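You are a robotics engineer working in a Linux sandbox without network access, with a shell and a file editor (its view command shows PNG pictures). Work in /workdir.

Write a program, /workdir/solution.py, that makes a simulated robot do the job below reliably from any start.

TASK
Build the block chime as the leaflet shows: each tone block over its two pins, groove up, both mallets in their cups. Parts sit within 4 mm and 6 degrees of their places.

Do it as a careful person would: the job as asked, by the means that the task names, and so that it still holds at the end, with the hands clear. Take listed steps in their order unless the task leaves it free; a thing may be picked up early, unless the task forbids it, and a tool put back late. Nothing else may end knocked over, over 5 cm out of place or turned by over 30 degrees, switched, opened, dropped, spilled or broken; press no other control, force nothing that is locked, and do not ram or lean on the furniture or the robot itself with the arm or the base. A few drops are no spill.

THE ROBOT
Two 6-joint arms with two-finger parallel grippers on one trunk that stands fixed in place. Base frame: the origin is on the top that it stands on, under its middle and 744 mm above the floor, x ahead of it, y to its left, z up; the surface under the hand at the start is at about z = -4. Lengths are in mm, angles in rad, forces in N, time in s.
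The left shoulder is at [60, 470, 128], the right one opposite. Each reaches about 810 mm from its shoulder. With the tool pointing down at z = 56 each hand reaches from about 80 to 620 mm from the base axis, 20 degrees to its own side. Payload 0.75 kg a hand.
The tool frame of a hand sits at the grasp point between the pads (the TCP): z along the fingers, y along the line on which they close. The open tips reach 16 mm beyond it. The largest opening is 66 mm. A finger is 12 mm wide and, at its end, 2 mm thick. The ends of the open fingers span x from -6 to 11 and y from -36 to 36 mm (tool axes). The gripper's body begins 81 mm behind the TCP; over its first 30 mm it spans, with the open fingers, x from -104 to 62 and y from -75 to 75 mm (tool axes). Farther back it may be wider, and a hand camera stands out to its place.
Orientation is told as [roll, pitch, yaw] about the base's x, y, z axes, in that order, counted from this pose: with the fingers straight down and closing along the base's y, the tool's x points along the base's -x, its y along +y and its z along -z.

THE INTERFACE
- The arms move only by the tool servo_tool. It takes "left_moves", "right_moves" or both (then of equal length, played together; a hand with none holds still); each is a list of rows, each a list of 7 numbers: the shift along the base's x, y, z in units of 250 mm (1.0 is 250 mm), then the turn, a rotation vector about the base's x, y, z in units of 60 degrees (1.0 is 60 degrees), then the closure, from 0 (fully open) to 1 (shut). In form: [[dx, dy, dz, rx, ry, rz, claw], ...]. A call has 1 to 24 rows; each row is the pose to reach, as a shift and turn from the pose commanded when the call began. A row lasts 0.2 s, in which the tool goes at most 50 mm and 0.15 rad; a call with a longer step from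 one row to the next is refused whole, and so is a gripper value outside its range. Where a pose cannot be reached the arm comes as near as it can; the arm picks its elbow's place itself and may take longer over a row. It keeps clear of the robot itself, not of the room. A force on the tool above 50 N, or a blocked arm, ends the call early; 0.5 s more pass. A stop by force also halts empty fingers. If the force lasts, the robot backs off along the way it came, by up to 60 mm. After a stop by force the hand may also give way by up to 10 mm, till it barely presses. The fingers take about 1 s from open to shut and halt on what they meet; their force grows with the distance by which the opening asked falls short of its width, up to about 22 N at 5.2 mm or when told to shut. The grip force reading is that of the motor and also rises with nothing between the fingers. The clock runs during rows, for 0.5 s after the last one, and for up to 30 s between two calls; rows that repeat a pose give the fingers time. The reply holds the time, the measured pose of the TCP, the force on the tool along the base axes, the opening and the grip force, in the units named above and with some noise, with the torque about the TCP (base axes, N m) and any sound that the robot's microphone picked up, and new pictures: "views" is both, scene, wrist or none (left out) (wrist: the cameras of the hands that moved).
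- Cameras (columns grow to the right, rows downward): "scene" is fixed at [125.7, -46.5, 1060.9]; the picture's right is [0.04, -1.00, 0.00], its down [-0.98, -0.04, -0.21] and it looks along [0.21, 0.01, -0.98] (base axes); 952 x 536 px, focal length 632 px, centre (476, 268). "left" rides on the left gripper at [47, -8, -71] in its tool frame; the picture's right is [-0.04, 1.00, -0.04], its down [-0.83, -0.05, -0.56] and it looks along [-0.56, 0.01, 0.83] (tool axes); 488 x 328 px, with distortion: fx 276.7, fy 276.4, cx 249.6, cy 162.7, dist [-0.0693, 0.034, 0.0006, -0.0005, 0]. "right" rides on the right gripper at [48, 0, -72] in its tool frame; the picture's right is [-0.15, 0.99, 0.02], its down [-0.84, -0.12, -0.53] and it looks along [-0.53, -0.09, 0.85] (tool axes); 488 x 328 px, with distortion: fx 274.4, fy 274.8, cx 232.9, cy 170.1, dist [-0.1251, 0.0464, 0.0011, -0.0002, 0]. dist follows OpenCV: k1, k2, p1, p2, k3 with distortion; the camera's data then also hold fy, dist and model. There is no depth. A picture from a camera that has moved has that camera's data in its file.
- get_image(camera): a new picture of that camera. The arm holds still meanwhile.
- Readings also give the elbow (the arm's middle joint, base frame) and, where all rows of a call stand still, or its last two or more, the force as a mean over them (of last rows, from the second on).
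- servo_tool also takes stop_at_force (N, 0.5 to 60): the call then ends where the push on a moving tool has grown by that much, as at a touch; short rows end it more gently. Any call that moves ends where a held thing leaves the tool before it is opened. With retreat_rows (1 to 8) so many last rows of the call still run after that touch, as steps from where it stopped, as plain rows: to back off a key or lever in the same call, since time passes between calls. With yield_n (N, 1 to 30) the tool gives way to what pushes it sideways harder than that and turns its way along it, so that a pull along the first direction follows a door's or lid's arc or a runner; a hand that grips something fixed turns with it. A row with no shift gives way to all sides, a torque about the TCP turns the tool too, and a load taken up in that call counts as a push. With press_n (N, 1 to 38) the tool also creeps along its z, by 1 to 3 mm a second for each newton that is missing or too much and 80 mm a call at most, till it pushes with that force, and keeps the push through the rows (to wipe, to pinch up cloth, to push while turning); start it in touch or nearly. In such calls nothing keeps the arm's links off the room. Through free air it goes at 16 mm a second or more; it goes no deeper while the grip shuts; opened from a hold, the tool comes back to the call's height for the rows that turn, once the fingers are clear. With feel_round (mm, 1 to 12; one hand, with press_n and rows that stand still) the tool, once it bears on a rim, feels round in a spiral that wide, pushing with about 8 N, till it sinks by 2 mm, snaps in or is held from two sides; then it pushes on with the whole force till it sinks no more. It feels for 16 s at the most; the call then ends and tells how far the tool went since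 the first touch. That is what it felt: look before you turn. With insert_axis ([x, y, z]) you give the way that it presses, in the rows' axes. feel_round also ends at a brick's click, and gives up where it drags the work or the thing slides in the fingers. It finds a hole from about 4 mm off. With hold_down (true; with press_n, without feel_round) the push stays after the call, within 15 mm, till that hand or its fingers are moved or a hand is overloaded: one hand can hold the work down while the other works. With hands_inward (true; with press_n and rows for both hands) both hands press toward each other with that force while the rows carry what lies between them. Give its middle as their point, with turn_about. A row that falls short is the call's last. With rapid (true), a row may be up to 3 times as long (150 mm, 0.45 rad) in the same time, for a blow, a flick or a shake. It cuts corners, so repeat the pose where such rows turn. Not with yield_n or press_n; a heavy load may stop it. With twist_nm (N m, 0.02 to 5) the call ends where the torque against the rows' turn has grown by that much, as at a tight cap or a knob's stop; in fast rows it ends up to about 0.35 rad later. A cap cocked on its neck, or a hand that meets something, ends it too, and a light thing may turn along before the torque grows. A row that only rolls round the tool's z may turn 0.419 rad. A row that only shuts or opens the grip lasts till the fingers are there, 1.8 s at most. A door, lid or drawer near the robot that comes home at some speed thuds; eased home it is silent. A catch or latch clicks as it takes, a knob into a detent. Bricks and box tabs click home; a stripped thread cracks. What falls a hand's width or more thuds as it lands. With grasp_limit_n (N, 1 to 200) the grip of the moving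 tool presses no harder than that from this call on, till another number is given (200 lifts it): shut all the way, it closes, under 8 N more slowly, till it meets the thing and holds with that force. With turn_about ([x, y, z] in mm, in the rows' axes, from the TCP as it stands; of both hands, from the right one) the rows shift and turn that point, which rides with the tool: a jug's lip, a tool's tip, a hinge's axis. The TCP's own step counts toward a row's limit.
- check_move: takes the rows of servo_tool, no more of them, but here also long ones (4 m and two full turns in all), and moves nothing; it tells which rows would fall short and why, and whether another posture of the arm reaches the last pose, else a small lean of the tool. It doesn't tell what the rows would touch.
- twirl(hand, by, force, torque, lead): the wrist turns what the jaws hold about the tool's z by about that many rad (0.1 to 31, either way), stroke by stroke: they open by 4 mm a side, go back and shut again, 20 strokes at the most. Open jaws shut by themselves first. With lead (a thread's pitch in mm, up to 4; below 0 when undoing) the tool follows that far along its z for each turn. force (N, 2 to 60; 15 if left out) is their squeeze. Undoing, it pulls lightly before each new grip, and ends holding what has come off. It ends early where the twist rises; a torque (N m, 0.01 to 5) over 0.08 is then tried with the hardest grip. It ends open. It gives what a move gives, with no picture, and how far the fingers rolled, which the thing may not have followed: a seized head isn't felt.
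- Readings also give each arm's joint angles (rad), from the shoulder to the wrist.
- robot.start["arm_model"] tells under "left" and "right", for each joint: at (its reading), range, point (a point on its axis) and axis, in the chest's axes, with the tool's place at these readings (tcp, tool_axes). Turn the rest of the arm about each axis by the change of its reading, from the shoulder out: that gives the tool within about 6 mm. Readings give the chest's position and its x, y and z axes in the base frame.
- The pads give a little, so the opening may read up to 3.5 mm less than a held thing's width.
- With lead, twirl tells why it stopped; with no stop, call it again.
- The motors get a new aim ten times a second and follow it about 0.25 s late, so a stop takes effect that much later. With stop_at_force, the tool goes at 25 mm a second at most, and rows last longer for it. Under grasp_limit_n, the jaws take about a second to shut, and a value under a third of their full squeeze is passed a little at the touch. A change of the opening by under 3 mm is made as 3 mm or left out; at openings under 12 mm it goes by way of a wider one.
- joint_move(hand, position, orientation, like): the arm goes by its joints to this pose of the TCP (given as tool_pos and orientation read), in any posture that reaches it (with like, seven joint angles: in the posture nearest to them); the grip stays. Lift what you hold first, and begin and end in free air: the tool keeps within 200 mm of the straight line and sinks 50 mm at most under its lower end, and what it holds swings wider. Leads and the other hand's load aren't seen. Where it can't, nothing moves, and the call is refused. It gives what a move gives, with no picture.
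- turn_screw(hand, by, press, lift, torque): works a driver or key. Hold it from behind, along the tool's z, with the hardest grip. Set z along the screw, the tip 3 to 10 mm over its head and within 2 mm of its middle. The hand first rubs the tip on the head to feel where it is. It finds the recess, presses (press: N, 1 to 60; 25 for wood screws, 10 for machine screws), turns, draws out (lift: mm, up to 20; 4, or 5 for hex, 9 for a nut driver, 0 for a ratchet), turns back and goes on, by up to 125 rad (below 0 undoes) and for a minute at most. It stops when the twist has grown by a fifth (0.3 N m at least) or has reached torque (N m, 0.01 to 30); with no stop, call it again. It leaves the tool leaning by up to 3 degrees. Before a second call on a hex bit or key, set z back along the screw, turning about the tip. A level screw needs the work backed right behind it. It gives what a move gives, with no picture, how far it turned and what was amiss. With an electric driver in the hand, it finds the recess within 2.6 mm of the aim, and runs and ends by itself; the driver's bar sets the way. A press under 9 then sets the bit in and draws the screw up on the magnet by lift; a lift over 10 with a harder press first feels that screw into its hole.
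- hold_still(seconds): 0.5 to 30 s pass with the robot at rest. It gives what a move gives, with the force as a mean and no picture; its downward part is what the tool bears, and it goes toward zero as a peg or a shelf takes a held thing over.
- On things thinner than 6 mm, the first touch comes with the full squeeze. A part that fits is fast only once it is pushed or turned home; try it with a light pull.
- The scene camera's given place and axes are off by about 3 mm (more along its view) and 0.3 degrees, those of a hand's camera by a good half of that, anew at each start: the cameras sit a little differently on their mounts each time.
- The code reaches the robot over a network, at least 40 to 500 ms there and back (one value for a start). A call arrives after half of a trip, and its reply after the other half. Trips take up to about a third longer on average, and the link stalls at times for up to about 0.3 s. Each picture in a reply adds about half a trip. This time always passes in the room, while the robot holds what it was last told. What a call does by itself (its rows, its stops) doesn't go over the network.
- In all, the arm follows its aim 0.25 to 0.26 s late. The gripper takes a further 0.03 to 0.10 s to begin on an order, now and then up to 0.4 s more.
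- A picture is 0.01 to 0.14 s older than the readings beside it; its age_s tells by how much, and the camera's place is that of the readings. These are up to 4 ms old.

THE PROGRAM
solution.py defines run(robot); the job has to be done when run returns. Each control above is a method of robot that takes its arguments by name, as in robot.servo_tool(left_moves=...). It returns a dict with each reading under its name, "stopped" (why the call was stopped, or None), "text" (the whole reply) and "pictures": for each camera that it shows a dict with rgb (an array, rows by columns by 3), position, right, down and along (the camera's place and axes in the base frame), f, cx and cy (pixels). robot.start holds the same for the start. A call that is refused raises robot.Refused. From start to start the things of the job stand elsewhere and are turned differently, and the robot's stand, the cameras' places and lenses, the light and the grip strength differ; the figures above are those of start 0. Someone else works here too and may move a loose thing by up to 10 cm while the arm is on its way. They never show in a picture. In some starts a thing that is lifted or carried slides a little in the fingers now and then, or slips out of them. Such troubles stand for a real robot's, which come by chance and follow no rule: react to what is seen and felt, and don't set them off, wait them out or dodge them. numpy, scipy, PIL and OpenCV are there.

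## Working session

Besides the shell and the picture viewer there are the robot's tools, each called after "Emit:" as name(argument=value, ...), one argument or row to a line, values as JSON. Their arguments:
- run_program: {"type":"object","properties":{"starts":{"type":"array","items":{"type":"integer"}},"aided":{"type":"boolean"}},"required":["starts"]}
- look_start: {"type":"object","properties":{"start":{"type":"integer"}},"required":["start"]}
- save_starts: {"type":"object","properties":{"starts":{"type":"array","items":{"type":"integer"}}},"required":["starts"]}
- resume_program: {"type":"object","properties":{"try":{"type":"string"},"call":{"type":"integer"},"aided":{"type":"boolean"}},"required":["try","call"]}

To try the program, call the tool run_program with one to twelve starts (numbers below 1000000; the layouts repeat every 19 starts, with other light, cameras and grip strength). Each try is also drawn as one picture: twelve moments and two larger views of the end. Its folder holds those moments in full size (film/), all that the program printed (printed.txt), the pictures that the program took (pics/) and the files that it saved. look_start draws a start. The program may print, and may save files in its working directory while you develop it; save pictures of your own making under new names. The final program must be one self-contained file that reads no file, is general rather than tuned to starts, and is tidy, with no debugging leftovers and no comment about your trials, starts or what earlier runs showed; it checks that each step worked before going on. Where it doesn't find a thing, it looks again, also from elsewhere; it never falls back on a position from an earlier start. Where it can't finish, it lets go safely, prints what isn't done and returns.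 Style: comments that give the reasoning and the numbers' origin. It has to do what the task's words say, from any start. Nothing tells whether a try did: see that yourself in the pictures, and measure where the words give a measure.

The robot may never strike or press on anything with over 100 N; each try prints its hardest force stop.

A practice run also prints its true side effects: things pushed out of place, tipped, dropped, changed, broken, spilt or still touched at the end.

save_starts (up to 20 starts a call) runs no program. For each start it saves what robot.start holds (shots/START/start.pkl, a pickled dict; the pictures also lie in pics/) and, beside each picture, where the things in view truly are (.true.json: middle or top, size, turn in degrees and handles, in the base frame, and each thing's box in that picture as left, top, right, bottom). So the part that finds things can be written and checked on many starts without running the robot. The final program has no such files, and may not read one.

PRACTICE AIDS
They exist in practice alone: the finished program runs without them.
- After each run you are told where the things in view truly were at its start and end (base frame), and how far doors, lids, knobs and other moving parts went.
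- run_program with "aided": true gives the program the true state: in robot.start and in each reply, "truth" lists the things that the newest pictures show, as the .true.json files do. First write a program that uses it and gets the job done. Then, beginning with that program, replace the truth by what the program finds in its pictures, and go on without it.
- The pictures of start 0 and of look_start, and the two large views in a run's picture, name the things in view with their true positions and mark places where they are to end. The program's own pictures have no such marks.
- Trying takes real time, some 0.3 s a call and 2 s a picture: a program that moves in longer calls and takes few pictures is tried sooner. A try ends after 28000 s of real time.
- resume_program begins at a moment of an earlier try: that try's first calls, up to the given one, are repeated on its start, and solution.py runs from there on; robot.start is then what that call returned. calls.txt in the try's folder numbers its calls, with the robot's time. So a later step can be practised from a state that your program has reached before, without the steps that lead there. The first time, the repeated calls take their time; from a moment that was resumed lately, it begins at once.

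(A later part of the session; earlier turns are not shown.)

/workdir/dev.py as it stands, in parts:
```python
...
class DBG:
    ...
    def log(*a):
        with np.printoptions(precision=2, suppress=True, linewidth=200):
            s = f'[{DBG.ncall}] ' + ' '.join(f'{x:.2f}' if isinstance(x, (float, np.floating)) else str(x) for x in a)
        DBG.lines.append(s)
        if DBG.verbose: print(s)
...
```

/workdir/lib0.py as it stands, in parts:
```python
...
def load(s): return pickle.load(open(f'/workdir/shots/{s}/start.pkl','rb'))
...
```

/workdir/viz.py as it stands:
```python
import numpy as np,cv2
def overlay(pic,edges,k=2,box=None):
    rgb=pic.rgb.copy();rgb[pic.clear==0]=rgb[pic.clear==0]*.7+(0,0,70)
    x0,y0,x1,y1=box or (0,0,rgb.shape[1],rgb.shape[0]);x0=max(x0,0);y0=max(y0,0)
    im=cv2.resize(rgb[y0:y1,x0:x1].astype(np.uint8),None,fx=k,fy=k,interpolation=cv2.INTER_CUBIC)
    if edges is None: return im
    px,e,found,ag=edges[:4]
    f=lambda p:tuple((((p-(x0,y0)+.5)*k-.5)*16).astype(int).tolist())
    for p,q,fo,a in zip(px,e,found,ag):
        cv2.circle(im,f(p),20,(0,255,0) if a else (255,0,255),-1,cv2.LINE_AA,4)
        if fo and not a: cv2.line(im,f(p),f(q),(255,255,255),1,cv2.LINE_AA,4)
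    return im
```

Emit:
run_program(
  starts=[200,201,202,203,204,205,206,207,208],
)

```text
start 200: the program ran to its end; ended at 765 s after 532 calls; force stops 0; side effects: none; picture: runs/029_start200/film.png
truly, at the start (base frame, mm): chime base middle [426.0, -140.0, 17.0], turned -89.0 degrees; pinned rail middle [183.0, -212.0, 16.0], turned -46.0 degrees; pinned rail middle [419.0, -417.0, 16.0], turned -4.0 degrees; red grooved tone block middle [416.0, -360.0, 3.0], turned -1.0 degrees; orange grooved tone block middle [209.0, 85.0, 3.0], turned -20.0 degrees; yellow grooved tone block middle [464.0, -474.0, 3.0], turned 3.0 degrees; green grooved tone block middle [170.0, -19.0, 3.0], turned 6.0 degrees; blue grooved tone block middle [468.0, -527.0, 3.0], turned 1.0 degrees; purple grooved tone block middle [486.0, 162.0, 3.0], turned 121.0 degrees; mallet middle [251.0, -362.0, 72.0], turned -89.0 degrees; mallet middle [252.0, -430.0, 72.0], turned -89.0 degrees; slim dark foil packet middle [262.0, 276.0, 3.0], turned 1.0 degrees; slim copper foil packet middle [432.0, 279.0, 3.0], turned 1.0 degrees; slim silver foil packet middle [260.0, 356.0, 3.0], turned 1.0 degrees; leaflet middle [637.0, -162.0, 118.0], turned -90.0 degrees; slim copper foil packet middle [430.0, 359.0, 3.0], turned 1.0 degrees
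truly, at the end (base frame, mm): chime base middle [426.0, -140.0, 17.0], turned -89.0 degrees; pinned rail middle [367.0, -126.0, 33.0], turned -81.0 degrees; pinned rail middle [484.0, -123.0, 33.0], turned 84.0 degrees; red grooved tone block middle [423.0, -16.0, 43.0], turned 1.0 degrees; orange grooved tone block middle [423.0, -61.0, 43.0], turned 1.0 degrees; yellow grooved tone block middle [424.0, -103.0, 43.0], turned 1.0 degrees; blue grooved tone block middle [426.0, -189.0, 43.0], turned 1.0 degrees; purple grooved tone block middle [428.0, -232.0, 43.0], turned 1.0 degrees; mallet middle [396.0, -281.0, 84.0], turned -89.0 degrees; mallet middle [459.0, -281.0, 84.0], turned -68.0 degrees; short divider middle [287.0, -673.0, 14.0], turned -89.0 degrees; short divider middle [251.0, -674.0, 14.0], turned -89.0 degrees; short divider middle [322.0, -673.0, 14.0], turned -89.0 degrees; press beam middle [297.0, 532.0, 4.0], turned -89.0 degrees; long divider middle [358.0, -672.0, 14.0], turned -89.0 degrees; press base middle [412.0, 534.0, 92.0], turned -89.0 degrees
The chime is built.
[532] END calls 532 pics 131 real s 722.35 cpu 86.50

start 201: the program ran to its end; ended at 723 s after 588 calls; force stops 0; side effects: none; picture: runs/029_start201/film.png
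truly, at the start (base frame, mm): chime base middle [385.0, -210.0, 16.0], turned -89.0 degrees; pinned rail middle [99.0, -159.0, 15.0], turned -100.0 degrees; pinned rail middle [204.0, -209.0, 15.0], turned 94.0 degrees; red grooved tone block middle [376.0, -451.0, 2.0], turned -5.0 degrees; orange grooved tone block middle [233.0, 43.0, 2.0], turned 76.0 degrees; yellow grooved tone block middle [330.0, -528.0, 2.0], turned 12.0 degrees; green grooved tone block middle [404.0, 13.0, 2.0], turned -3.0 degrees; blue grooved tone block middle [530.0, -524.0, 2.0], turned 176.0 degrees; purple grooved tone block middle [396.0, 146.0, 2.0], turned -9.0 degrees; mallet middle [212.0, -403.0, 71.0], turned -91.0 degrees; mallet middle [209.0, -472.0, 71.0], turned -91.0 degrees; slim dark foil packet middle [237.0, 232.0, 2.0], turned -1.0 degrees; slim copper foil packet middle [407.0, 230.0, 2.0], turned -1.0 degrees; slim silver foil packet middle [238.0, 312.0, 2.0], turned -1.0 degrees; leaflet middle [607.0, -207.0, 135.0], turned -91.0 degrees; slim copper foil packet middle [408.0, 310.0, 2.0], turned -1.0 degrees
truly, at the end (base frame, mm): chime base middle [384.0, -211.0, 16.0], turned -89.0 degrees; pinned rail middle [441.0, -193.0, 32.0], turned -96.0 degrees; pinned rail middle [324.0, -196.0, 32.0], turned 98.0 degrees; red grooved tone block middle [379.0, -88.0, 41.0], turned 2.0 degrees; orange grooved tone block middle [380.0, -131.0, 41.0], turned 2.0 degrees; yellow grooved tone block middle [382.0, -173.0, 41.0], turned 2.0 degrees; green grooved tone block middle [382.0, -216.0, 41.0], turned 1.0 degrees; blue grooved tone block middle [383.0, -259.0, 41.0], turned -178.0 degrees; purple grooved tone block middle [384.0, -301.0, 41.0], turned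 -179.0 degrees; mallet middle [353.0, -352.0, 82.0], turned -90.0 degrees; mallet middle [420.0, -348.0, 82.0], turned -70.0 degrees; short divider middle [273.0, -719.0, 12.0], turned -91.0 degrees; long divider middle [307.0, -719.0, 12.0], turned -91.0 degrees; short divider middle [240.0, -718.0, 12.0], turned -91.0 degrees; long divider middle [340.0, -719.0, 12.0], turned -91.0 degrees; short divider middle [206.0, -718.0, 12.0], turned -91.0 degrees
The chime is built.
[588] END calls 588 pics 149 real s 726.38 cpu 101.77

start 202: the program ran to its end; ended at 895 s after 602 calls; force stops 0; side effects: none; picture: runs/029_start202/film.png
truly, at the start (base frame, mm): chime base middle [426.0, -125.0, 17.0], turned -86.0 degrees; pinned rail middle [184.0, -177.0, 17.0], turned 76.0 degrees; pinned rail middle [263.0, -144.0, 17.0], turned -83.0 degrees; red grooved tone block middle [441.0, -313.0, 4.0], turned 5.0 degrees; orange grooved tone block middle [430.0, 179.0, 4.0], turned 151.0 degrees; yellow grooved tone block middle [443.0, -447.0, 4.0], turned -170.0 degrees; green grooved tone block middle [310.0, 62.0, 4.0], turned -6.0 degrees; blue grooved tone block middle [610.0, -381.0, 4.0], turned 18.0 degrees; purple grooved tone block middle [172.0, 150.0, 4.0], turned 74.0 degrees; mallet middle [265.0, -326.0, 70.0], turned -86.0 degrees; mallet middle [267.0, -392.0, 70.0], turned -86.0 degrees; leaflet middle [640.0, -74.0, 129.0], turned -86.0 degrees; slim copper foil packet middle [409.0, 321.0, 4.0], turned 4.0 degrees; slim dark foil packet middle [240.0, 310.0, 4.0], turned 4.0 degrees; slim copper foil packet middle [404.0, 401.0, 4.0], turned 4.0 degrees; slim silver foil packet middle [234.0, 389.0, 4.0], turned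 4.0 degrees
truly, at the end (base frame, mm): chime base middle [426.0, -125.0, 17.0], turned -86.0 degrees; pinned rail middle [480.0, -106.0, 33.0], turned 87.0 degrees; pinned rail middle [368.0, -114.0, 33.0], turned -79.0 degrees; red grooved tone block middle [416.0, -10.0, 42.0], turned 4.0 degrees; orange grooved tone block middle [419.0, -50.0, 42.0], turned 4.0 degrees; yellow grooved tone block middle [422.0, -90.0, 42.0], turned -176.0 degrees; green grooved tone block middle [426.0, -131.0, 42.0], turned -176.0 degrees; blue grooved tone block middle [429.0, -171.0, 42.0], turned 4.0 degrees; purple grooved tone block middle [432.0, -212.0, 42.0], turned 3.0 degrees; mallet middle [466.0, -256.0, 81.0], turned -86.0 degrees; mallet middle [407.0, -262.0, 81.0], turned -5.0 degrees; short divider middle [281.0, -640.0, 15.0], turned -86.0 degrees; short divider middle [316.0, -637.0, 15.0], turned -86.0 degrees; short divider middle [350.0, -635.0, 15.0], turned -86.0 degrees; press base middle [377.0, 575.0, 93.0], turned -86.0 degrees; long divider middle [385.0, -633.0, 15.0], turned -86.0 degrees
The chime is built.
[602] END calls 602 pics 136 real s 826.48 cpu 66.79

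start 203: the program ran to its end; ended at 857 s after 581 calls; force stops 0; side effects: none; picture: runs/029_start203/film.png
truly, at the start (base frame, mm): chime base middle [419.0, -132.0, 16.0], turned -84.0 degrees; pinned rail middle [187.0, -137.0, 15.0], turned -91.0 degrees; pinned rail middle [265.0, -165.0, 15.0], turned -79.0 degrees; red grooved tone block middle [435.0, -365.0, 2.0], turned -166.0 degrees; orange grooved tone block middle [461.0, 142.0, 2.0], turned 9.0 degrees; yellow grooved tone block middle [526.0, -434.0, 2.0], turned -7.0 degrees; green grooved tone block middle [402.0, 82.0, 2.0], turned 2.0 degrees; blue grooved tone block middle [446.0, -516.0, 2.0], turned 171.0 degrees; purple grooved tone block middle [446.0, 219.0, 2.0], turned -11.0 degrees; mallet middle [271.0, -339.0, 71.0], turned -87.0 degrees; mallet middle [272.0, -409.0, 71.0], turned -87.0 degrees; slim dark foil packet middle [251.0, 295.0, 3.0], turned 3.0 degrees; slim copper foil packet middle [421.0, 306.0, 3.0], turned 3.0 degrees; leaflet middle [641.0, -131.0, 123.0], turned -88.0 degrees; slim silver foil packet middle [246.0, 375.0, 3.0], turned 3.0 degrees; slim copper foil packet middle [416.0, 385.0, 3.0], turned 3.0 degrees
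truly, at the end (base frame, mm): chime base middle [419.0, -132.0, 16.0], turned -84.0 degrees; pinned rail middle [475.0, -111.0, 32.0], turned -92.0 degrees; pinned rail middle [358.0, -122.0, 32.0], turned -77.0 degrees; red grooved tone block middle [406.0, -11.0, 42.0], turned -175.0 degrees; orange grooved tone block middle [410.0, -53.0, 42.0], turned -175.0 degrees; yellow grooved tone block middle [414.0, -95.0, 42.0], turned 5.0 degrees; green grooved tone block middle [418.0, -138.0, 42.0], turned -175.0 degrees; blue grooved tone block middle [422.0, -181.0, 42.0], turned -175.0 degrees; purple grooved tone block middle [427.0, -222.0, 42.0], turned -175.0 degrees; mallet middle [461.0, -269.0, 83.0], turned -86.0 degrees; mallet middle [403.0, -272.0, 83.0], turned -85.0 degrees; short divider middle [283.0, -655.0, 13.0], turned -87.0 degrees; short divider middle [318.0, -652.0, 13.0], turned -87.0 degrees; short divider middle [354.0, -650.0, 13.0], turned -87.0 degrees; press base middle [390.0, 559.0, 91.0], turned -87.0 degrees; press beam middle [275.0, 552.0, 4.0], turned -87.0 degrees
The chime is built.
[581] END calls 581 pics 135 real s 769.00 cpu 69.90

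start 204: the program ran to its end; ended at 837 s after 798 calls; force stops 0; side effects: none; picture: runs/029_start204/film.png
truly, at the start (base frame, mm): chime base middle [378.0, -194.0, 17.0], turned -93.0 degrees; pinned rail middle [60.0, -197.0, 16.0], turned -38.0 degrees; pinned rail middle [209.0, -131.0, 16.0], turned -95.0 degrees; red grooved tone block middle [494.0, -450.0, 3.0], turned 168.0 degrees; orange grooved tone block middle [469.0, 64.0, 3.0], turned 103.0 degrees; yellow grooved tone block middle [411.0, -512.0, 3.0], turned -179.0 degrees; green grooved tone block middle [321.0, 36.0, 3.0], turned 5.0 degrees; blue grooved tone block middle [99.0, -339.0, 3.0], turned -169.0 degrees; purple grooved tone block middle [305.0, 168.0, 3.0], turned -146.0 degrees; mallet middle [224.0, -371.0, 71.0], turned -92.0 degrees; mallet middle [225.0, -435.0, 70.0], turned -106.0 degrees; slim dark foil packet middle [262.0, 264.0, 3.0], turned -2.0 degrees; slim copper foil packet middle [432.0, 259.0, 3.0], turned -2.0 degrees; slim silver foil packet middle [264.0, 344.0, 3.0], turned -2.0 degrees; slim copper foil packet middle [434.0, 339.0, 3.0], turned -2.0 degrees; leaflet middle [618.0, -158.0, 130.0], turned -91.0 degrees
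truly, at the end (base frame, mm): chime base middle [378.0, -194.0, 17.0], turned -93.0 degrees; pinned rail middle [321.0, -176.0, 33.0], turned -86.0 degrees; pinned rail middle [436.0, -181.0, 33.0], turned -100.0 degrees; red grooved tone block middle [383.0, -76.0, 42.0], turned 177.0 degrees; orange grooved tone block middle [380.0, -117.0, 42.0], turned -3.0 degrees; yellow grooved tone block middle [380.0, -157.0, 42.0], turned 178.0 degrees; green grooved tone block middle [376.0, -198.0, 42.0], turned -3.0 degrees; blue grooved tone block middle [375.0, -241.0, 42.0], turned -3.0 degrees; purple grooved tone block middle [373.0, -282.0, 42.0], turned -3.0 degrees; mallet middle [340.0, -331.0, 82.0], turned -91.0 degrees; mallet middle [399.0, -332.0, 82.0], turned -88.0 degrees; short divider middle [278.0, -687.0, 14.0], turned -92.0 degrees; short divider middle [244.0, -686.0, 14.0], turned -92.0 degrees; long divider middle [313.0, -688.0, 14.0], turned -92.0 degrees; short divider middle [210.0, -685.0, 14.0], turned -92.0 degrees; long divider middle [347.0, -689.0, 14.0], turned -92.0 degrees
The chime is built.
[798] END calls 798 pics 130 real s 796.86 cpu 62.50

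start 205: the program ran to its end; ended at 1093 s after 754 calls; force stops 0; side effects: none; picture: runs/029_start205/film.png
truly, at the start (base frame, mm): chime base middle [450.0, -222.0, 13.0], turned -85.0 degrees; pinned rail middle [246.0, -219.0, 12.0], turned -73.0 degrees; pinned rail middle [315.0, -213.0, 12.0], turned -89.0 degrees; red grooved tone block middle [457.0, -439.0, 0.0], turned 6.0 degrees; orange grooved tone block middle [551.0, 68.0, 0.0], turned -153.0 degrees; yellow grooved tone block middle [350.0, -521.0, 0.0], turned 176.0 degrees; green grooved tone block middle [216.0, -3.0, 0.0], turned -168.0 degrees; blue grooved tone block middle [119.0, -305.0, 0.0], turned -42.0 degrees; purple grooved tone block middle [366.0, 58.0, 0.0], turned -22.0 degrees; mallet middle [296.0, -403.0, 62.0], turned -85.0 degrees; mallet middle [299.0, -466.0, 62.0], turned -85.0 degrees; slim dark foil packet middle [261.0, 233.0, 2.0], turned 5.0 degrees; slim copper foil packet middle [430.0, 248.0, 2.0], turned 5.0 degrees; slim silver foil packet middle [254.0, 313.0, 2.0], turned 5.0 degrees; slim copper foil packet middle [423.0, 328.0, 2.0], turned 5.0 degrees; wing nut middle [207.0, 387.0, 4.0], turned -85.0 degrees
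truly, at the end (base frame, mm): chime base middle [449.0, -222.0, 13.0], turned -86.0 degrees; pinned rail middle [395.0, -211.0, 28.0], turned -78.0 degrees; pinned rail middle [501.0, -204.0, 28.0], turned -92.0 degrees; red grooved tone block middle [440.0, -113.0, 36.0], turned 4.0 degrees; orange grooved tone block middle [444.0, -150.0, 36.0], turned 4.0 degrees; yellow grooved tone block middle [446.0, -188.0, 36.0], turned -176.0 degrees; green grooved tone block middle [450.0, -226.0, 36.0], turned -176.0 degrees; blue grooved tone block middle [452.0, -266.0, 36.0], turned -176.0 degrees; purple grooved tone block middle [455.0, -304.0, 36.0], turned 3.0 degrees; mallet middle [427.0, -350.0, 73.0], turned -65.0 degrees; mallet middle [487.0, -345.0, 73.0], turned -65.0 degrees; short divider middle [316.0, -715.0, 12.0], turned -85.0 degrees; short divider middle [351.0, -712.0, 12.0], turned -85.0 degrees; short divider middle [386.0, -709.0, 12.0], turned -85.0 degrees; press base middle [393.0, 501.0, 90.0], turned -85.0 degrees; press beam middle [279.0, 491.0, 2.0], turned -85.0 degrees
The chime is built.
[754] END calls 754 pics 164 real s 926.74 cpu 71.15

start 206: the program ran to its end; ended at 581 s after 499 calls; force stops 0; side effects: none; picture: runs/029_start206/film.png
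truly, at the start (base frame, mm): chime base middle [423.0, -204.0, 19.0], turned 93.0 degrees; pinned rail middle [150.0, -105.0, 19.0], turned 106.0 degrees; pinned rail middle [253.0, -152.0, 19.0], turned -86.0 degrees; red grooved tone block middle [427.0, -401.0, 6.0], turned -4.0 degrees; orange grooved tone block middle [283.0, 106.0, 6.0], turned -166.0 degrees; yellow grooved tone block middle [370.0, -536.0, 6.0], turned -3.0 degrees; green grooved tone block middle [427.0, 21.0, 6.0], turned -3.0 degrees; blue grooved tone block middle [406.0, -457.0, 6.0], turned 5.0 degrees; purple grooved tone block middle [429.0, 129.0, 6.0], turned 113.0 degrees; mallet middle [280.0, -412.0, 71.0], turned -86.0 degrees; mallet middle [282.0, -478.0, 71.0], turned -86.0 degrees; slim copper foil packet middle [420.0, 236.0, 8.0], turned 4.0 degrees; slim dark foil packet middle [251.0, 223.0, 8.0], turned 4.0 degrees; slim copper foil packet middle [414.0, 316.0, 8.0], turned 4.0 degrees; slim silver foil packet middle [245.0, 303.0, 8.0], turned 4.0 degrees; leaflet middle [639.0, -168.0, 134.0], turned -88.0 degrees
truly, at the end (base frame, mm): chime base middle [423.0, -204.0, 19.0], turned 93.0 degrees; pinned rail middle [478.0, -215.0, 35.0], turned 100.0 degrees; pinned rail middle [368.0, -221.0, 35.0], turned -94.0 degrees; red grooved tone block middle [430.0, -318.0, 43.0], turned 3.0 degrees; orange grooved tone block middle [426.0, -278.0, 43.0], turned -177.0 degrees; yellow grooved tone block middle [423.0, -239.0, 43.0], turned 3.0 degrees; green grooved tone block middle [421.0, -199.0, 43.0], turned 3.0 degrees; blue grooved tone block middle [419.0, -158.0, 43.0], turned 3.0 degrees; purple grooved tone block middle [416.0, -119.0, 43.0], turned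 -177.0 degrees; mallet middle [384.0, -72.0, 82.0], turned 37.0 degrees; mallet middle [445.0, -70.0, 82.0], turned 154.0 degrees; short divider middle [298.0, -726.0, 18.0], turned -86.0 degrees; short divider middle [332.0, -723.0, 18.0], turned -86.0 degrees; press base middle [386.0, 489.0, 96.0], turned -86.0 degrees; short divider middle [367.0, -721.0, 18.0], turned -86.0 degrees; press beam middle [271.0, 480.0, 8.0], turned -86.0 degrees
The chime is built.
[499] END calls 499 pics 121 real s 592.58 cpu 59.73

start 207: the program ran to its end; ended at 1022 s after 645 calls; force stops 0; side effects: none; picture: runs/029_start207/film.png
truly, at the start (base frame, mm): chime base middle [411.0, -126.0, 16.0], turned -86.0 degrees; pinned rail middle [210.0, -124.0, 15.0], turned -87.0 degrees; pinned rail middle [269.0, -125.0, 15.0], turned -90.0 degrees; red grooved tone block middle [94.0, -132.0, 3.0], turned 84.0 degrees; orange grooved tone block middle [401.0, 132.0, 3.0], turned 6.0 degrees; yellow grooved tone block middle [421.0, -313.0, 3.0], turned -175.0 degrees; green grooved tone block middle [429.0, 82.0, 3.0], turned -1.0 degrees; blue grooved tone block middle [399.0, -403.0, 3.0], turned 151.0 degrees; purple grooved tone block middle [544.0, 205.0, 3.0], turned 10.0 degrees; mallet middle [268.0, -338.0, 65.0], turned -86.0 degrees; mallet middle [269.0, -401.0, 65.0], turned -86.0 degrees; slim dark foil packet middle [243.0, 299.0, 5.0], turned 4.0 degrees; slim copper foil packet middle [413.0, 311.0, 5.0], turned 4.0 degrees; leaflet middle [635.0, -37.0, 126.0], turned -87.0 degrees; slim silver foil packet middle [238.0, 379.0, 5.0], turned 4.0 degrees; slim copper foil packet middle [407.0, 391.0, 5.0], turned 4.0 degrees
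truly, at the end (base frame, mm): chime base middle [411.0, -126.0, 16.0], turned -86.0 degrees; pinned rail middle [463.0, -109.0, 31.0], turned -94.0 degrees; pinned rail middle [357.0, -115.0, 31.0], turned -79.0 degrees; red grooved tone block middle [403.0, -17.0, 39.0], turned 3.0 degrees; orange grooved tone block middle [405.0, -55.0, 39.0], turned -176.0 degrees; yellow grooved tone block middle [408.0, -94.0, 39.0], turned -177.0 degrees; green grooved tone block middle [410.0, -132.0, 39.0], turned -177.0 degrees; blue grooved tone block middle [413.0, -171.0, 39.0], turned -177.0 degrees; purple grooved tone block middle [415.0, -209.0, 39.0], turned -177.0 degrees; mallet middle [448.0, -251.0, 76.0], turned -86.0 degrees; mallet middle [390.0, -254.0, 76.0], turned -86.0 degrees; short divider middle [284.0, -650.0, 15.0], turned -86.0 degrees; short divider middle [319.0, -648.0, 15.0], turned -86.0 degrees; short divider middle [353.0, -646.0, 15.0], turned -86.0 degrees; long divider middle [387.0, -643.0, 15.0], turned -86.0 degrees; press base middle [380.0, 564.0, 93.0], turned -86.0 degrees
The chime is built.
[645] END calls 645 pics 154 real s 887.43 cpu 80.47

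start 208: the program ran to its end; ended at 888 s after 718 calls; force stops 0; side effects: none; picture: runs/029_start208/film.png
truly, at the start (base frame, mm): chime base middle [410.0, -157.0, 16.0], turned -90.0 degrees; pinned rail middle [193.0, -117.0, 16.0], turned -87.0 degrees; pinned rail middle [272.0, -45.0, 16.0], turned -89.0 degrees; red grooved tone block middle [391.0, -353.0, 3.0], turned -176.0 degrees; orange grooved tone block middle [488.0, 159.0, 3.0], turned 0.0 degrees; yellow grooved tone block middle [357.0, -473.0, 3.0], turned -69.0 degrees; green grooved tone block middle [375.0, 81.0, 3.0], turned -4.0 degrees; blue grooved tone block middle [180.0, -412.0, 3.0], turned -85.0 degrees; purple grooved tone block middle [306.0, 172.0, 3.0], turned -18.0 degrees; mallet middle [252.0, -334.0, 69.0], turned -88.0 degrees; mallet middle [252.0, -401.0, 69.0], turned -88.0 degrees; slim dark foil packet middle [250.0, 301.0, 3.0], turned 2.0 degrees; slim copper foil packet middle [420.0, 307.0, 3.0], turned 2.0 degrees; leaflet middle [644.0, -95.0, 121.0], turned -90.0 degrees
truly, at the end (base frame, mm): chime base middle [411.0, -157.0, 16.0], turned -90.0 degrees; pinned rail middle [467.0, -141.0, 32.0], turned -98.0 degrees; pinned rail middle [354.0, -141.0, 32.0], turned -83.0 degrees; red grooved tone block middle [411.0, -38.0, 41.0], turned 180.0 degrees; orange grooved tone block middle [411.0, -79.0, 41.0], turned 180.0 degrees; yellow grooved tone block middle [412.0, -121.0, 41.0], turned 0.0 degrees; green grooved tone block middle [410.0, -162.0, 41.0], turned 180.0 degrees; blue grooved tone block middle [411.0, -203.0, 41.0], turned 0.0 degrees; purple grooved tone block middle [409.0, -244.0, 41.0], turned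 180.0 degrees; mallet middle [377.0, -293.0, 81.0], turned -87.0 degrees; mallet middle [438.0, -292.0, 81.0], turned -88.0 degrees; short divider middle [291.0, -648.0, 14.0], turned -88.0 degrees; short divider middle [256.0, -649.0, 14.0], turned -88.0 degrees; short divider middle [326.0, -647.0, 14.0], turned -88.0 degrees; long divider middle [362.0, -645.0, 14.0], turned -88.0 degrees; long divider middle [397.0, -644.0, 14.0], turned -88.0 degrees
The chime is built.
[718] END calls 718 pics 139 real s 788.65 cpu 58.61
```

```bash
cd /workdir && export OMP_NUM_THREADS=1; N=10 ./rep 029; grep "PLACED green" runs/029_start200/log.txt; n=$(grep " look " runs/029_start200/log.txt | tail -2 | sed 's/\[\([0-9]*\)\].*/\1/'); RAW=1 K=1.2 python replay.py 029:200 $n
```

```text
== 029_start200 10 placed; The chime is built.
== 029_start201 10 placed; The chime is built.
[450] SETBACK the right arm stopped in row 3 (right hand): the held thing left the tool; the commanded pose is
[557] MISSED second mallet False
== 029_start202 10 placed; The chime is built.
[145] MISSED red block False
[499] MISSED second mallet False
[535] SETBACK the first mallet is not seen in the fingers
== 029_start203 10 placed; The chime is built.
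[14] pushed 27 152 [26.11 3.93 -0.01 0.01 0. -4.11]
[95] SETBACK the right arm stopped in row 7 (right hand): the held thing left the tool; the commanded pose is 
== 029_start204 10 placed; The chime is built.
== 029_start205 10 placed; The chime is built.
[201] SETBACK a finger met something beside the orange block
[254] SETBACK the orange block is not seen in the fingers
[296] SETBACK the orange block is not seen in the fingers
[335] SETBACK a finger met something beside the orange block
[363] SETBACK a finger met something beside the orange block
== 029_start206 10 placed; The chime is built.
[362] SETBACK the left arm stopped in row 1 (left hand): the held thing left the tool; the commanded pose is n
== 029_start207 10 placed; The chime is built.
[334] SETBACK the left arm stopped in row 3 (left hand): the held thing left the tool; the commanded pose is n
[464] SETBACK a finger met something beside the purple block
[485] SETBACK the left arm stopped in row 3 (left hand): the held thing left the tool; the commanded pose is n
== 029_start208 10 placed; The chime is built.
[187] SETBACK the left arm stopped in row 3 (left hand): the held thing left the tool; the commanded pose is n
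[331] PLACED green block (431.1,-146.7,40.0 y1.5 t0.2) [-0.3  -0.35  0.1  -0.3  -0.41  0.09] True
```

View /workdir/v/m1.png

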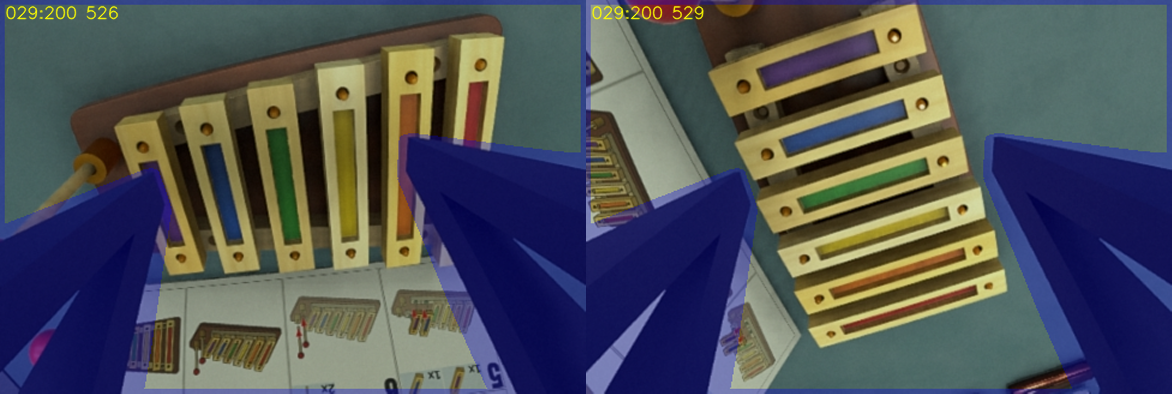

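```bash
cd /workdir && W=165 ./lg 029:205 190 256 'cand|travel' | grep -v "^\[2[1-3]" | head -40;  W=165 ./lg 029:205 286 297 'cand|travel' | head -14
```

```text
[190] look left ora:93/93
[193] look left ora:110/111
[194] move (569.2,40.7,42.4 y39.1 t38.9) left [-0.13 -0.5 1.75 -0. -0.1 -0.17] F [-8.6 10.4 1.2]
[195] move (569.2,40.7,42.4 y39.1 t38.9) left [-1.24 2.12 -2.62 0.33 0.63 0.44] F [ 11.7 -13.8 -1. ]
[196] move (569.2,40.7,42.4 y39.1 t38.9) left [ 0.86 -0.79 0.73 -0.21 0.03 -0.06] F [ 1.5 -1.7 0.5]
[197] move (569.2,40.7,42.4 y39.1 t38.9) left [ 1.07 -0.89 0.93 -0.29 -0.03 -0.18] F [-1.9 2.2 1.4]
[198] move (569.2,40.7,42.4 y39.1 t38.9) left [ 1.17 1.1 0.96 0.21 -0.16 -0.07] F [ 1.6 -2.3 2.6]
[199] move (569.2,40.7,42.4 y39.1 t38.9) left [ 0.17 0.1 -0.05 -0.07 -0.01 0. ] F [ 2.1 -2.2 -3.2]
[200] move T (570.9,37.5,29.9 y39.1 t38.9) left [ 0.56 -1.57 -1.35 0.13 0.28 -0.16] F [-3.1 3.5 1.9]
[201] move T (571.8,35.8,23.1 y39.1 t38.9) left [ 0.06 -0.09 -6.86 0.47 0.62 -0.29] F [-7.5 9.8 3.8]
[201] SETBACK a finger met something beside the orange block
[204] move (570.7,35.8,75.7 y39.1 t39.1) left [ 0.07 -0.7 3.36 -0.22 -0.34 -0.18] F [ 0.8 -1.4 -4.6]
[241] look left ora:102/118
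[244] look left ora:67/113
[245] move (548.9,29.6,42.9 y35.4 t30.2) left [ 0.5 -0.57 1.6 0.21 0.07 0.08] F [-6.6 7.4 0.3]
[246] move (548.9,29.6,42.9 y35.4 t30.2) left [-0.2 -0.17 1.99 -0.05 -0.1 0.1 ] F [ 1.5 -3.6 1.5]
[247] move (548.9,29.6,42.9 y35.4 t30.2) left [-2.24 0.47 -9.5 0.35 0.44 -0.6 ] F [ 0. -1.5 -1.7]
[248] move (548.9,29.6,42.9 y35.4 t30.2) left [ 1.31 -0.08 6.87 -0.29 -0.12 0.35] F [ 7.6 -9.2 -3. ]
[249] move (548.9,29.6,42.9 y35.4 t30.2) left [ 0.79 0.23 1.28 -0.17 -0.11 0.16] F [ 2.7 -3.4 -2. ]
[250] move T (550.6,26.4,30.4 y35.4 t30.2) left [-1.52 0.45 -0.58 0.25 0.1 -0.02] F [-2.3 1. 1.3]
[251] move T (551.5,24.7,23.6 y35.4 t30.2) left [-0.5 -1.38 0.46 -0.14 -0.15 -0.24] F [-7. 8.8 2.6]
[252] gap 24.40 24.93
[253] move (551.5,24.7,54.4 y35.4 t30.2) left [-1.39 -0.61 3.61 -0.13 -0.17 0.06] F [ 10.2 -11.3 -2.5]
[254] in hand? 55/102![0.28, 0.56]
[254] in hand: 55/102![0.28, 0.56]
[254] SETBACK the orange block is not seen in the fingers
[256] move (546.8,30.2,104.2 y35.5 t30.2) left [-2.25 0.94 -1.93 0.2 -0.1 -0.3 ] F [-0.8 0. -3.4]
[286] look left ora:118/118
[289] look left ora:111/111
[290] move (550.5,31.1,42.4 y34.5 t30.0) left [ 1.42 -2.76 1.6 -0.21 -0.16 -0.11] F [-8.5 10.9 0. ]
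[291] move (550.5,31.1,42.4 y34.5 t30.0) left [-0. -0.25 0.6 -0.07 -0.07 -0.51] F [-8.8 11.8 0. ]
[292] move T (552.2,28.0,29.9 y34.5 t30.0) left [-0.47 2.09 -2.62 0.72 0.2 0.53] F [-0.4 -0.9 1.5]
[293] move T (553.0,26.3,23.2 y34.5 t30.0) left [ 0.32 -0.54 -0.1 0.08 -0.32 0.13] F [-8.9 11.4 -0.2]
[294] gap 26.30 24.93
[295] move (553.0,26.3,54.0 y34.5 t30.0) left [ -1.96 4.1 -12.62 0.62 0.67 0.13] F [-0.5 0.9 -2. ]
[296] in hand? 61/104![0.36, 0.56]
[296] in hand: 61/104![0.36, 0.56]
[296] SETBACK the orange block is not seen in the fingers
```

```bash
cd /workdir && export OMP_NUM_THREADS=1; grep -E "(PICK|RELAY) orange" runs/029_start205/log.txt | cut -c1-140; grep -hE "(PICK|RELAY) orange|SETBACK" runs/*_start{15,34,110}/log.txt 2>/dev/null | cut -c1-140 | head; python - <<'E'
import pickle,numpy as np
np.set_printoptions(precision=1,suppress=True,linewidth=200)
s,c,m,sn=pickle.load(open('runs/029_start205/rec.pkl','rb'))
for side,t,start,at,_,h,rd,n,cmd,play in m:
    if 199<=n<=201 or 245<=n<=249 or 293<=n<=295 or 333<=n<=335 or 361<=n<=363:
        print(n,'want',((at-start)*1e3)[1:3],'got',((rd-start)*1e3)[1:3],'cmd-at',((cmd-at)*1e3)[1:3],'elbow %.2f'%rd[2])
E
K=1.05 python replay.py 029:205 244 254 296
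```

```text
[165] RELAY orange block (180.0,80.0,0.0 y30.0 t0.0) 12.96 9.94 0.30
[178] PICK orange block left (548.9,68.4,-0.1 y26.8 t0.0) cost 6.90 grasp (-9.4,0.0,20.5 y0.0 t36.0) open 38.94
[187] PICK orange block left (604.0,48.4,-0.0 y27.8 t0.0) cost 24.00 grasp (-34.6,4.2,23.2 y11.3 t39.0) open 31.94
[210] RELAY orange block (180.0,80.0,0.0 y30.0 t0.0) 14.30 25.80 0.30
[210] PICK orange block left (604.4,48.2,-0.0 y27.8 t0.0) cost 25.80 grasp (-57.5,4.3,23.6 y7.7 t30.2) open 31.94
[218] PICK orange block left (604.4,48.0,0.1 y27.7 t0.0) cost 25.67 grasp (-57.5,4.3,23.6 y7.7 t30.2) open 31.94
[226] PICK orange block left (604.3,47.8,0.1 y27.7 t0.0) cost 25.56 grasp (-57.5,4.3,23.6 y7.7 t30.2) open 31.93
[237] PICK orange block left (604.1,47.8,0.1 y27.8 t0.0) cost 25.59 grasp (-57.5,4.3,23.6 y7.7 t30.2) open 31.93
[282] RELAY orange block (180.0,80.0,0.0 y30.0 t0.0) 14.01 26.88 0.30
[282] PICK orange block left (606.3,48.8,-0.7 y27.0 t0.1) cost 26.88 grasp (-57.5,4.3,23.6 y7.7 t30.2) open 31.93
[324] RELAY orange block (180.0,80.0,0.0 y30.0 t0.0) 13.72 25.63 0.30
[324] PICK orange block left (605.5,48.6,-0.3 y25.8 t0.2) cost 25.63 grasp (-57.5,4.3,23.6 y7.7 t30.2) open 31.93
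[344] RELAY orange block (180.0,80.0,0.0 y30.0 t0.0) 13.72 28.17 0.30
[344] PICK orange block left (605.5,48.3,-0.4 y25.8 t0.2) cost 28.17 grasp (-74.7,4.2,23.2 y11.3 t39.0) open 31.93
[352] PICK orange block left (608.4,42.9,-0.2 y25.7 t0.4) cost 27.00 grasp (-72.3,4.3,23.6 y7.7 t30.2) open 31.93
[372] RELAY orange block (180.0,80.0,0.0 y30.0 t0.0) 23.51 36.13 0.30
[372] PICK orange block left (608.6,42.7,-0.4 y25.8 t0.2) cost 36.13 grasp (-72.3,4.3,23.6 y7.7 t30.2) open 31.93
[383] PICK orange block left (608.7,42.5,-0.4 y25.8 t0.1) cost 36.13 grasp (-72.3,4.3,23.6 y7.7 t30.2) open 31.93
[394] PICK orange block left (608.8,42.4,-0.4 y25.7 t0.1) cost 36.14 grasp (-72.3,4.3,23.6 y7.7 t30.2) open 31.93
[405] PICK orange block left (608.8,42.3,-0.4 y25.6 t0.1) cost 36.16 grasp (-72.3,4.3,23.6 y7.7 t30.2) open 31.93
[450] PICK orange block right (180.5,79.6,0.8 y-150.1 t0.0) cost 0.30 grasp (0.0,0.0,20.0 y180.0 t0.0) open 38.94
[164] RELAY orange block (200.0,80.0,0.0 y0.0 t0.0) 15.47 7.44 0.39
[173] PICK orange block left (548.9,69.0,-0.2 y26.9 t0.0) cost 7.64 grasp (-4.9,2.0,22.5 y2.6 t19.6) open 38.96
[185] SETBACK a finger met something beside the orange block
[191] RELAY orange block (200.0,80.0,0.0 y0.0 t0.0) 16.34 7.72 0.39
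[191] PICK orange block left (549.1,68.6,-0.3 y26.9 t0.0) cost 7.72 grasp (-4.9,2.0,22.5 y2.6 t19.6) open 38.96
[214] SETBACK the orange block is not where the right hand can take it
[221] PICK orange block right (204.0,55.8,0.0 y170.2 t0.0) cost 0.43 grasp (0.0,0.0,20.0 y180.0 t0.0) open 38.96
199 want [-0.8 -0.3] got [ 0.1 -2.3] cmd-at [-16.6  -6. ] elbow 0.46
200 want [ 38.2 -33.5] got [21.9 -3.6] cmd-at [16.8 -6. ] elbow 0.45
201 want [ 38.9 -52.1] got [ 19.5 -32.5] cmd-at [16.9 -6. ] elbow 0.42
245 want [ 38.6 -49.3] got [ 29.7 -26. ] cmd-at [17.7 -6. ] elbow 0.49
246 want [  8.9 -23.3] got [ 11.8 -22.9] cmd-at [17.7 -6. ] elbow 0.46
247 want [-2.9 -0.4] got [ -1.7 -31.9] cmd-at [-17.7  -6. ] elbow 0.43
248 want [-1.3 31.6] got [ 0.7 50. ] cmd-at [-17.8   6. ] elbow 0.48
249 want [ -2.  -18.4] got [ -0.8 -17.1] cmd-at [-17.8  -4.2] elbow 0.46
293 want [ 28.3 -25.8] got [ 25.3 -22.2] cmd-at [18.1 -4.9] elbow 0.43
295 want [-17.5 -65.5] got [  -4.  -129.9] cmd-at [-18.1  -4.9] elbow 0.30
333 want [ 1.2 -6.9] got [-1.8  3.2] cmd-at [20.2 -2.8] elbow 0.52
334 want [ 37.4 -35.4] got [ 23.8 -12.8] cmd-at [20.3 -2.8] elbow 0.50
335 want [ 33.1 -38.5] got [ 16.7 -25.9] cmd-at [20.4 -2.8] elbow 0.48
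361 want [  4.7 -15.8] got [ 0.5 -4.8] cmd-at [20.3 -2.8] elbow 0.50
362 want [ 39.6 -38.4] got [ 31.4 -23.8] cmd-at [20.4 -2.8] elbow 0.47
363 want [ 28.3 -31.8] got [ 11.4 -17.3] cmd-at [20.5 -2.8] elbow 0.46
```

View /workdir/v/m1.png

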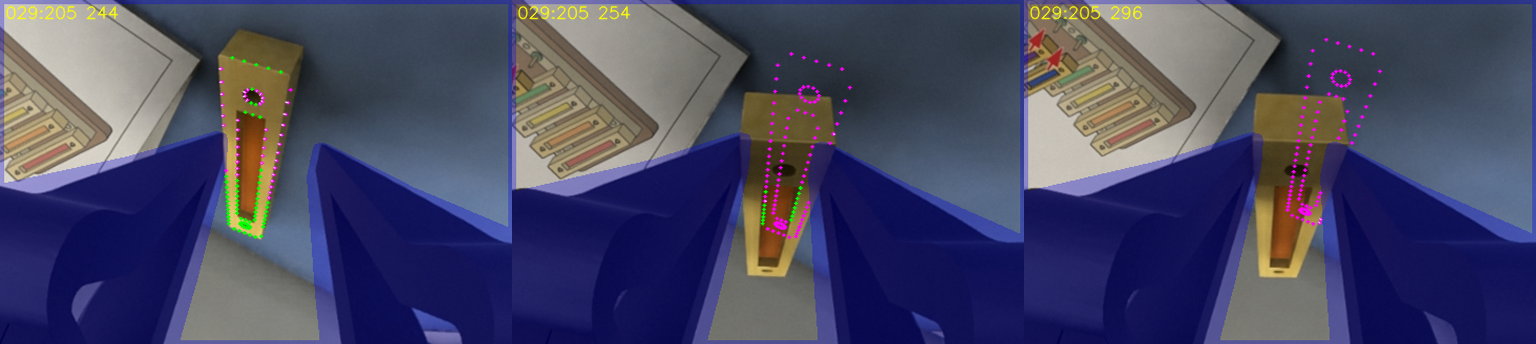

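```bash
cd /workdir && export OMP_NUM_THREADS=1; for f in runs/0{1[3-9],2[0-9]}_start*/log.txt; do grep -B1 "finger met" $f | grep move | tr -s ' ' | sed "s|^|${f:5:12} |" | cut -c1-140; done | head -30; python - <<'E'
import glob,re,numpy as np
v=[]
for f in glob.glob('runs/02[89]_start*/log.txt'):
    L=open(f).read().splitlines()
    for i,l in enumerate(L):
        if ' gap ' in l and 'move T' in L[i-1]:
            a=re.findall(r'\[([^\]]*)\]',L[i-1]);v.append((float(a[1].split()[2]),float(a[2].split()[2])))
v=np.array(v);print(len(v),np.percentile(v,[0,2,10,50,90,98,100],axis=0).T.round(1))
E
W=150 ./lg 029:205 413 432 'cand|travel' | head -16
```

```text
013_start12/ [435] move T (310.0,66.3,26.8 y174.4 t8.4) left [ -60.67 98.9 -185.59 -4.01 -3.38 68.8 ] F [4.4 7.4 0.1]
013_start14/ [212] move T (323.4,35.4,27.1 y5.0 t0.1) left [ 53.31 12.17 -191.07 -0.26 0.7 0.15] F [-0.1 -1.1 0.6]
013_start14/ [225] move T (323.4,35.4,27.1 y5.0 t0.1) left [ 60.46 18.29 -210.29 -0.75 0.94 0.28] F [-0.1 -0.9 -0.3]
013_start14/ [238] move T (323.4,35.4,27.1 y5.0 t0.1) left [ 69.5 24.66 -226.39 -0.89 0.92 0.28] F [ 0.5 1.9 -2.1]
013_start14/ [251] move T (323.4,35.4,27.1 y5.0 t0.1) left [ 78.34 33.77 -244.88 -0.8 1.02 0.31] F [ 0.4 1.6 -3.4]
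017_start101 [436] move T (599.8,218.8,23.8 y31.7 t17.8) left [-0.2 0.24 -4.92 0.45 0.48 -0.06] F [-7.4 2.7 4.1]
022_start4/l [313] move T (137.8,-106.6,22.1 y-1.1 t16.5) left [-0.7 1.44 -7.45 0.78 0.2 -0.15] F [-0.8 5.5 5.4]
024_start4/l [887] move T (420.9,-41.4,55.9 y1.7 t2.2) left [ 1.58 -2.78 -9.55 -0.94 0.62 -0.22] F [ 2.6 5.5 15.4]
024_start4/l [979] move T (428.8,-65.2,64.9 y1.6 t0.8) left [-0.23 -0.1 -4.77 -0.2 0.32 -0.04] F [ 1.3 2.7 13.9]
025_start9/l [1025] move T (378.6,-160.4,75.6 y9.6 t26.8) left [-2.21 1.53 -6.75 -0.62 0.29 0.39] F [-2. -3.9 13.6]
025_start9/l [1053] move T (405.6,-155.5,75.6 y9.8 t28.1) left [-1.63 1.54 -6.76 -0.4 0.1 0.47] F [-7.7 -6.5 11. ]
025_start9/l [1072] move T (353.5,-164.7,75.7 y9.8 t28.2) left [-2.75 0.44 -6.38 -0.85 0.2 0.52] F [-0.7 -3.8 13.1]
025_start9/l [1089] move T (327.4,-169.3,75.9 y9.9 t28.3) left [-1.87 0.54 -6.28 -0.52 0.44 0.17] F [-0.8 -4.7 13.3]
025_start9/l [1107] move T (431.8,-151.1,75.9 y9.8 t28.4) left [-2.37 0.03 -6.77 -0.3 0.41 0.49] F [-1.8 -3.7 9.8]
029_start205 [201] move T (571.8,35.8,23.1 y39.1 t38.9) left [ 0.06 -0.09 -6.86 0.47 0.62 -0.29] F [-7.5 9.8 3.8]
029_start205 [335] move T (551.9,27.2,23.4 y33.4 t30.0) left [ 0.25 0.39 -6.8 0.35 0.5 -0.13] F [-7.2 8.2 4.7]
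029_start205 [363] move T (541.7,15.1,23.4 y33.5 t30.1) left [ 0.05 0.15 -6.62 0.35 0.54 -0.16] F [-7.3 7.9 4. ]
029_start207 [464] move T (539.3,205.6,27.5 y10.2 t0.1) left [ 0.07 2.94 -7.12 0.46 0.83 0.14] F [-0.9 -0.2 15.5]
226 [[-3.4 -2.2 -1.4 -0.4  0.5  1.4  3. ]
 [-0.5  0.6  1.6  2.5  3.2  3.6  4. ]]
[413] move (539.4,19.9,42.5 y33.2 t30.1) left [-1.18 0.31 2.86 0.12 -0.02 -0.02] F [-1.2 0. 1.7]
[414] move (539.4,19.9,42.5 y33.2 t30.1) left [ 1.08 1.52 -4.24 0.3 0.09 -0.1 ] F [ 11.4 -12.1 -1.3]
[415] move (539.4,19.9,42.5 y33.2 t30.1) left [ 1.51 0.1 2.34 -0.33 -0.29 0.37] F [-2.9 2.6 1.9]
[416] move (539.4,19.9,42.5 y33.2 t30.1) left [-0.81 0.73 -2.14 0.15 0.34 -0.03] F [ 0.7 -0.8 -3.2]
[417] move (539.4,19.9,42.5 y33.2 t30.1) left [-0.8 0.32 -1.62 0.41 -0.11 -0.04] F [ 5.8 -7.7 -1.5]
[418] move (539.4,19.9,42.5 y33.2 t30.1) left [ 2.36 -3.24 10.89 -0.73 -0.52 -0.01] F [ 5.3 -5.7 2. ]
[419] move T (540.9,16.7,30.0 y33.2 t30.1) left [ 1.07 -0.84 -2.06 -0.07 0.01 -0.2 ] F [-8.6 11. 1. ]
[420] move T (541.8,14.9,23.3 y33.2 t30.1) left [ 0.81 -0.89 -1.29 -0.16 -0.04 -0.14] F [-9.6 10.4 0.7]
[421] gap 25.50 24.93
[422] move (541.8,14.9,54.1 y33.2 t30.1) left [-1.05 1.45 -4.54 0.13 0.58 -0.08] F [ 0.2 0. -4.3]
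[423] look ora:89/106[0.56, 0.7] hold (51.8,5.2,-54.6 y1.7 t29.1) d [ 1.62 1.48 -1.11 2.66 0.01 -2.73]
[428] look ora:102/106 gre:22/31![0.23] hold (51.6,4.4,-54.9 y1.6 t28.1) d [ 0.21 -0.83 0.38 2.77 0.08 -1.28]
[429] move (242.1,113.8,46.4 y-146.8 t28.1) left [-0.56 0.56 -5.07 -0.9 -0.64 0.15] F [ 5.1 -6.1 -2.7]
[430] move (242.1,113.8,46.4 y-146.8 t28.1) left [ 0.6 0.34 -1.06 -0.1 -0.19 0.15] F [ 4.5 -5.1 -2.6]
[431] move T (242.1,113.8,38.4 y-146.8 t28.1) left [ 0.5 -1.4 0.19 0.19 -0.17 -0.02] F [ 1.2 -1. 2. ]
[432] move T (242.1,113.8,31.4 y-146.8 t28.1) left [ 0.15 -0.93 -0.34 -0.06 -0.25 -0.34] F [-0.6 0.2 2.1]
```

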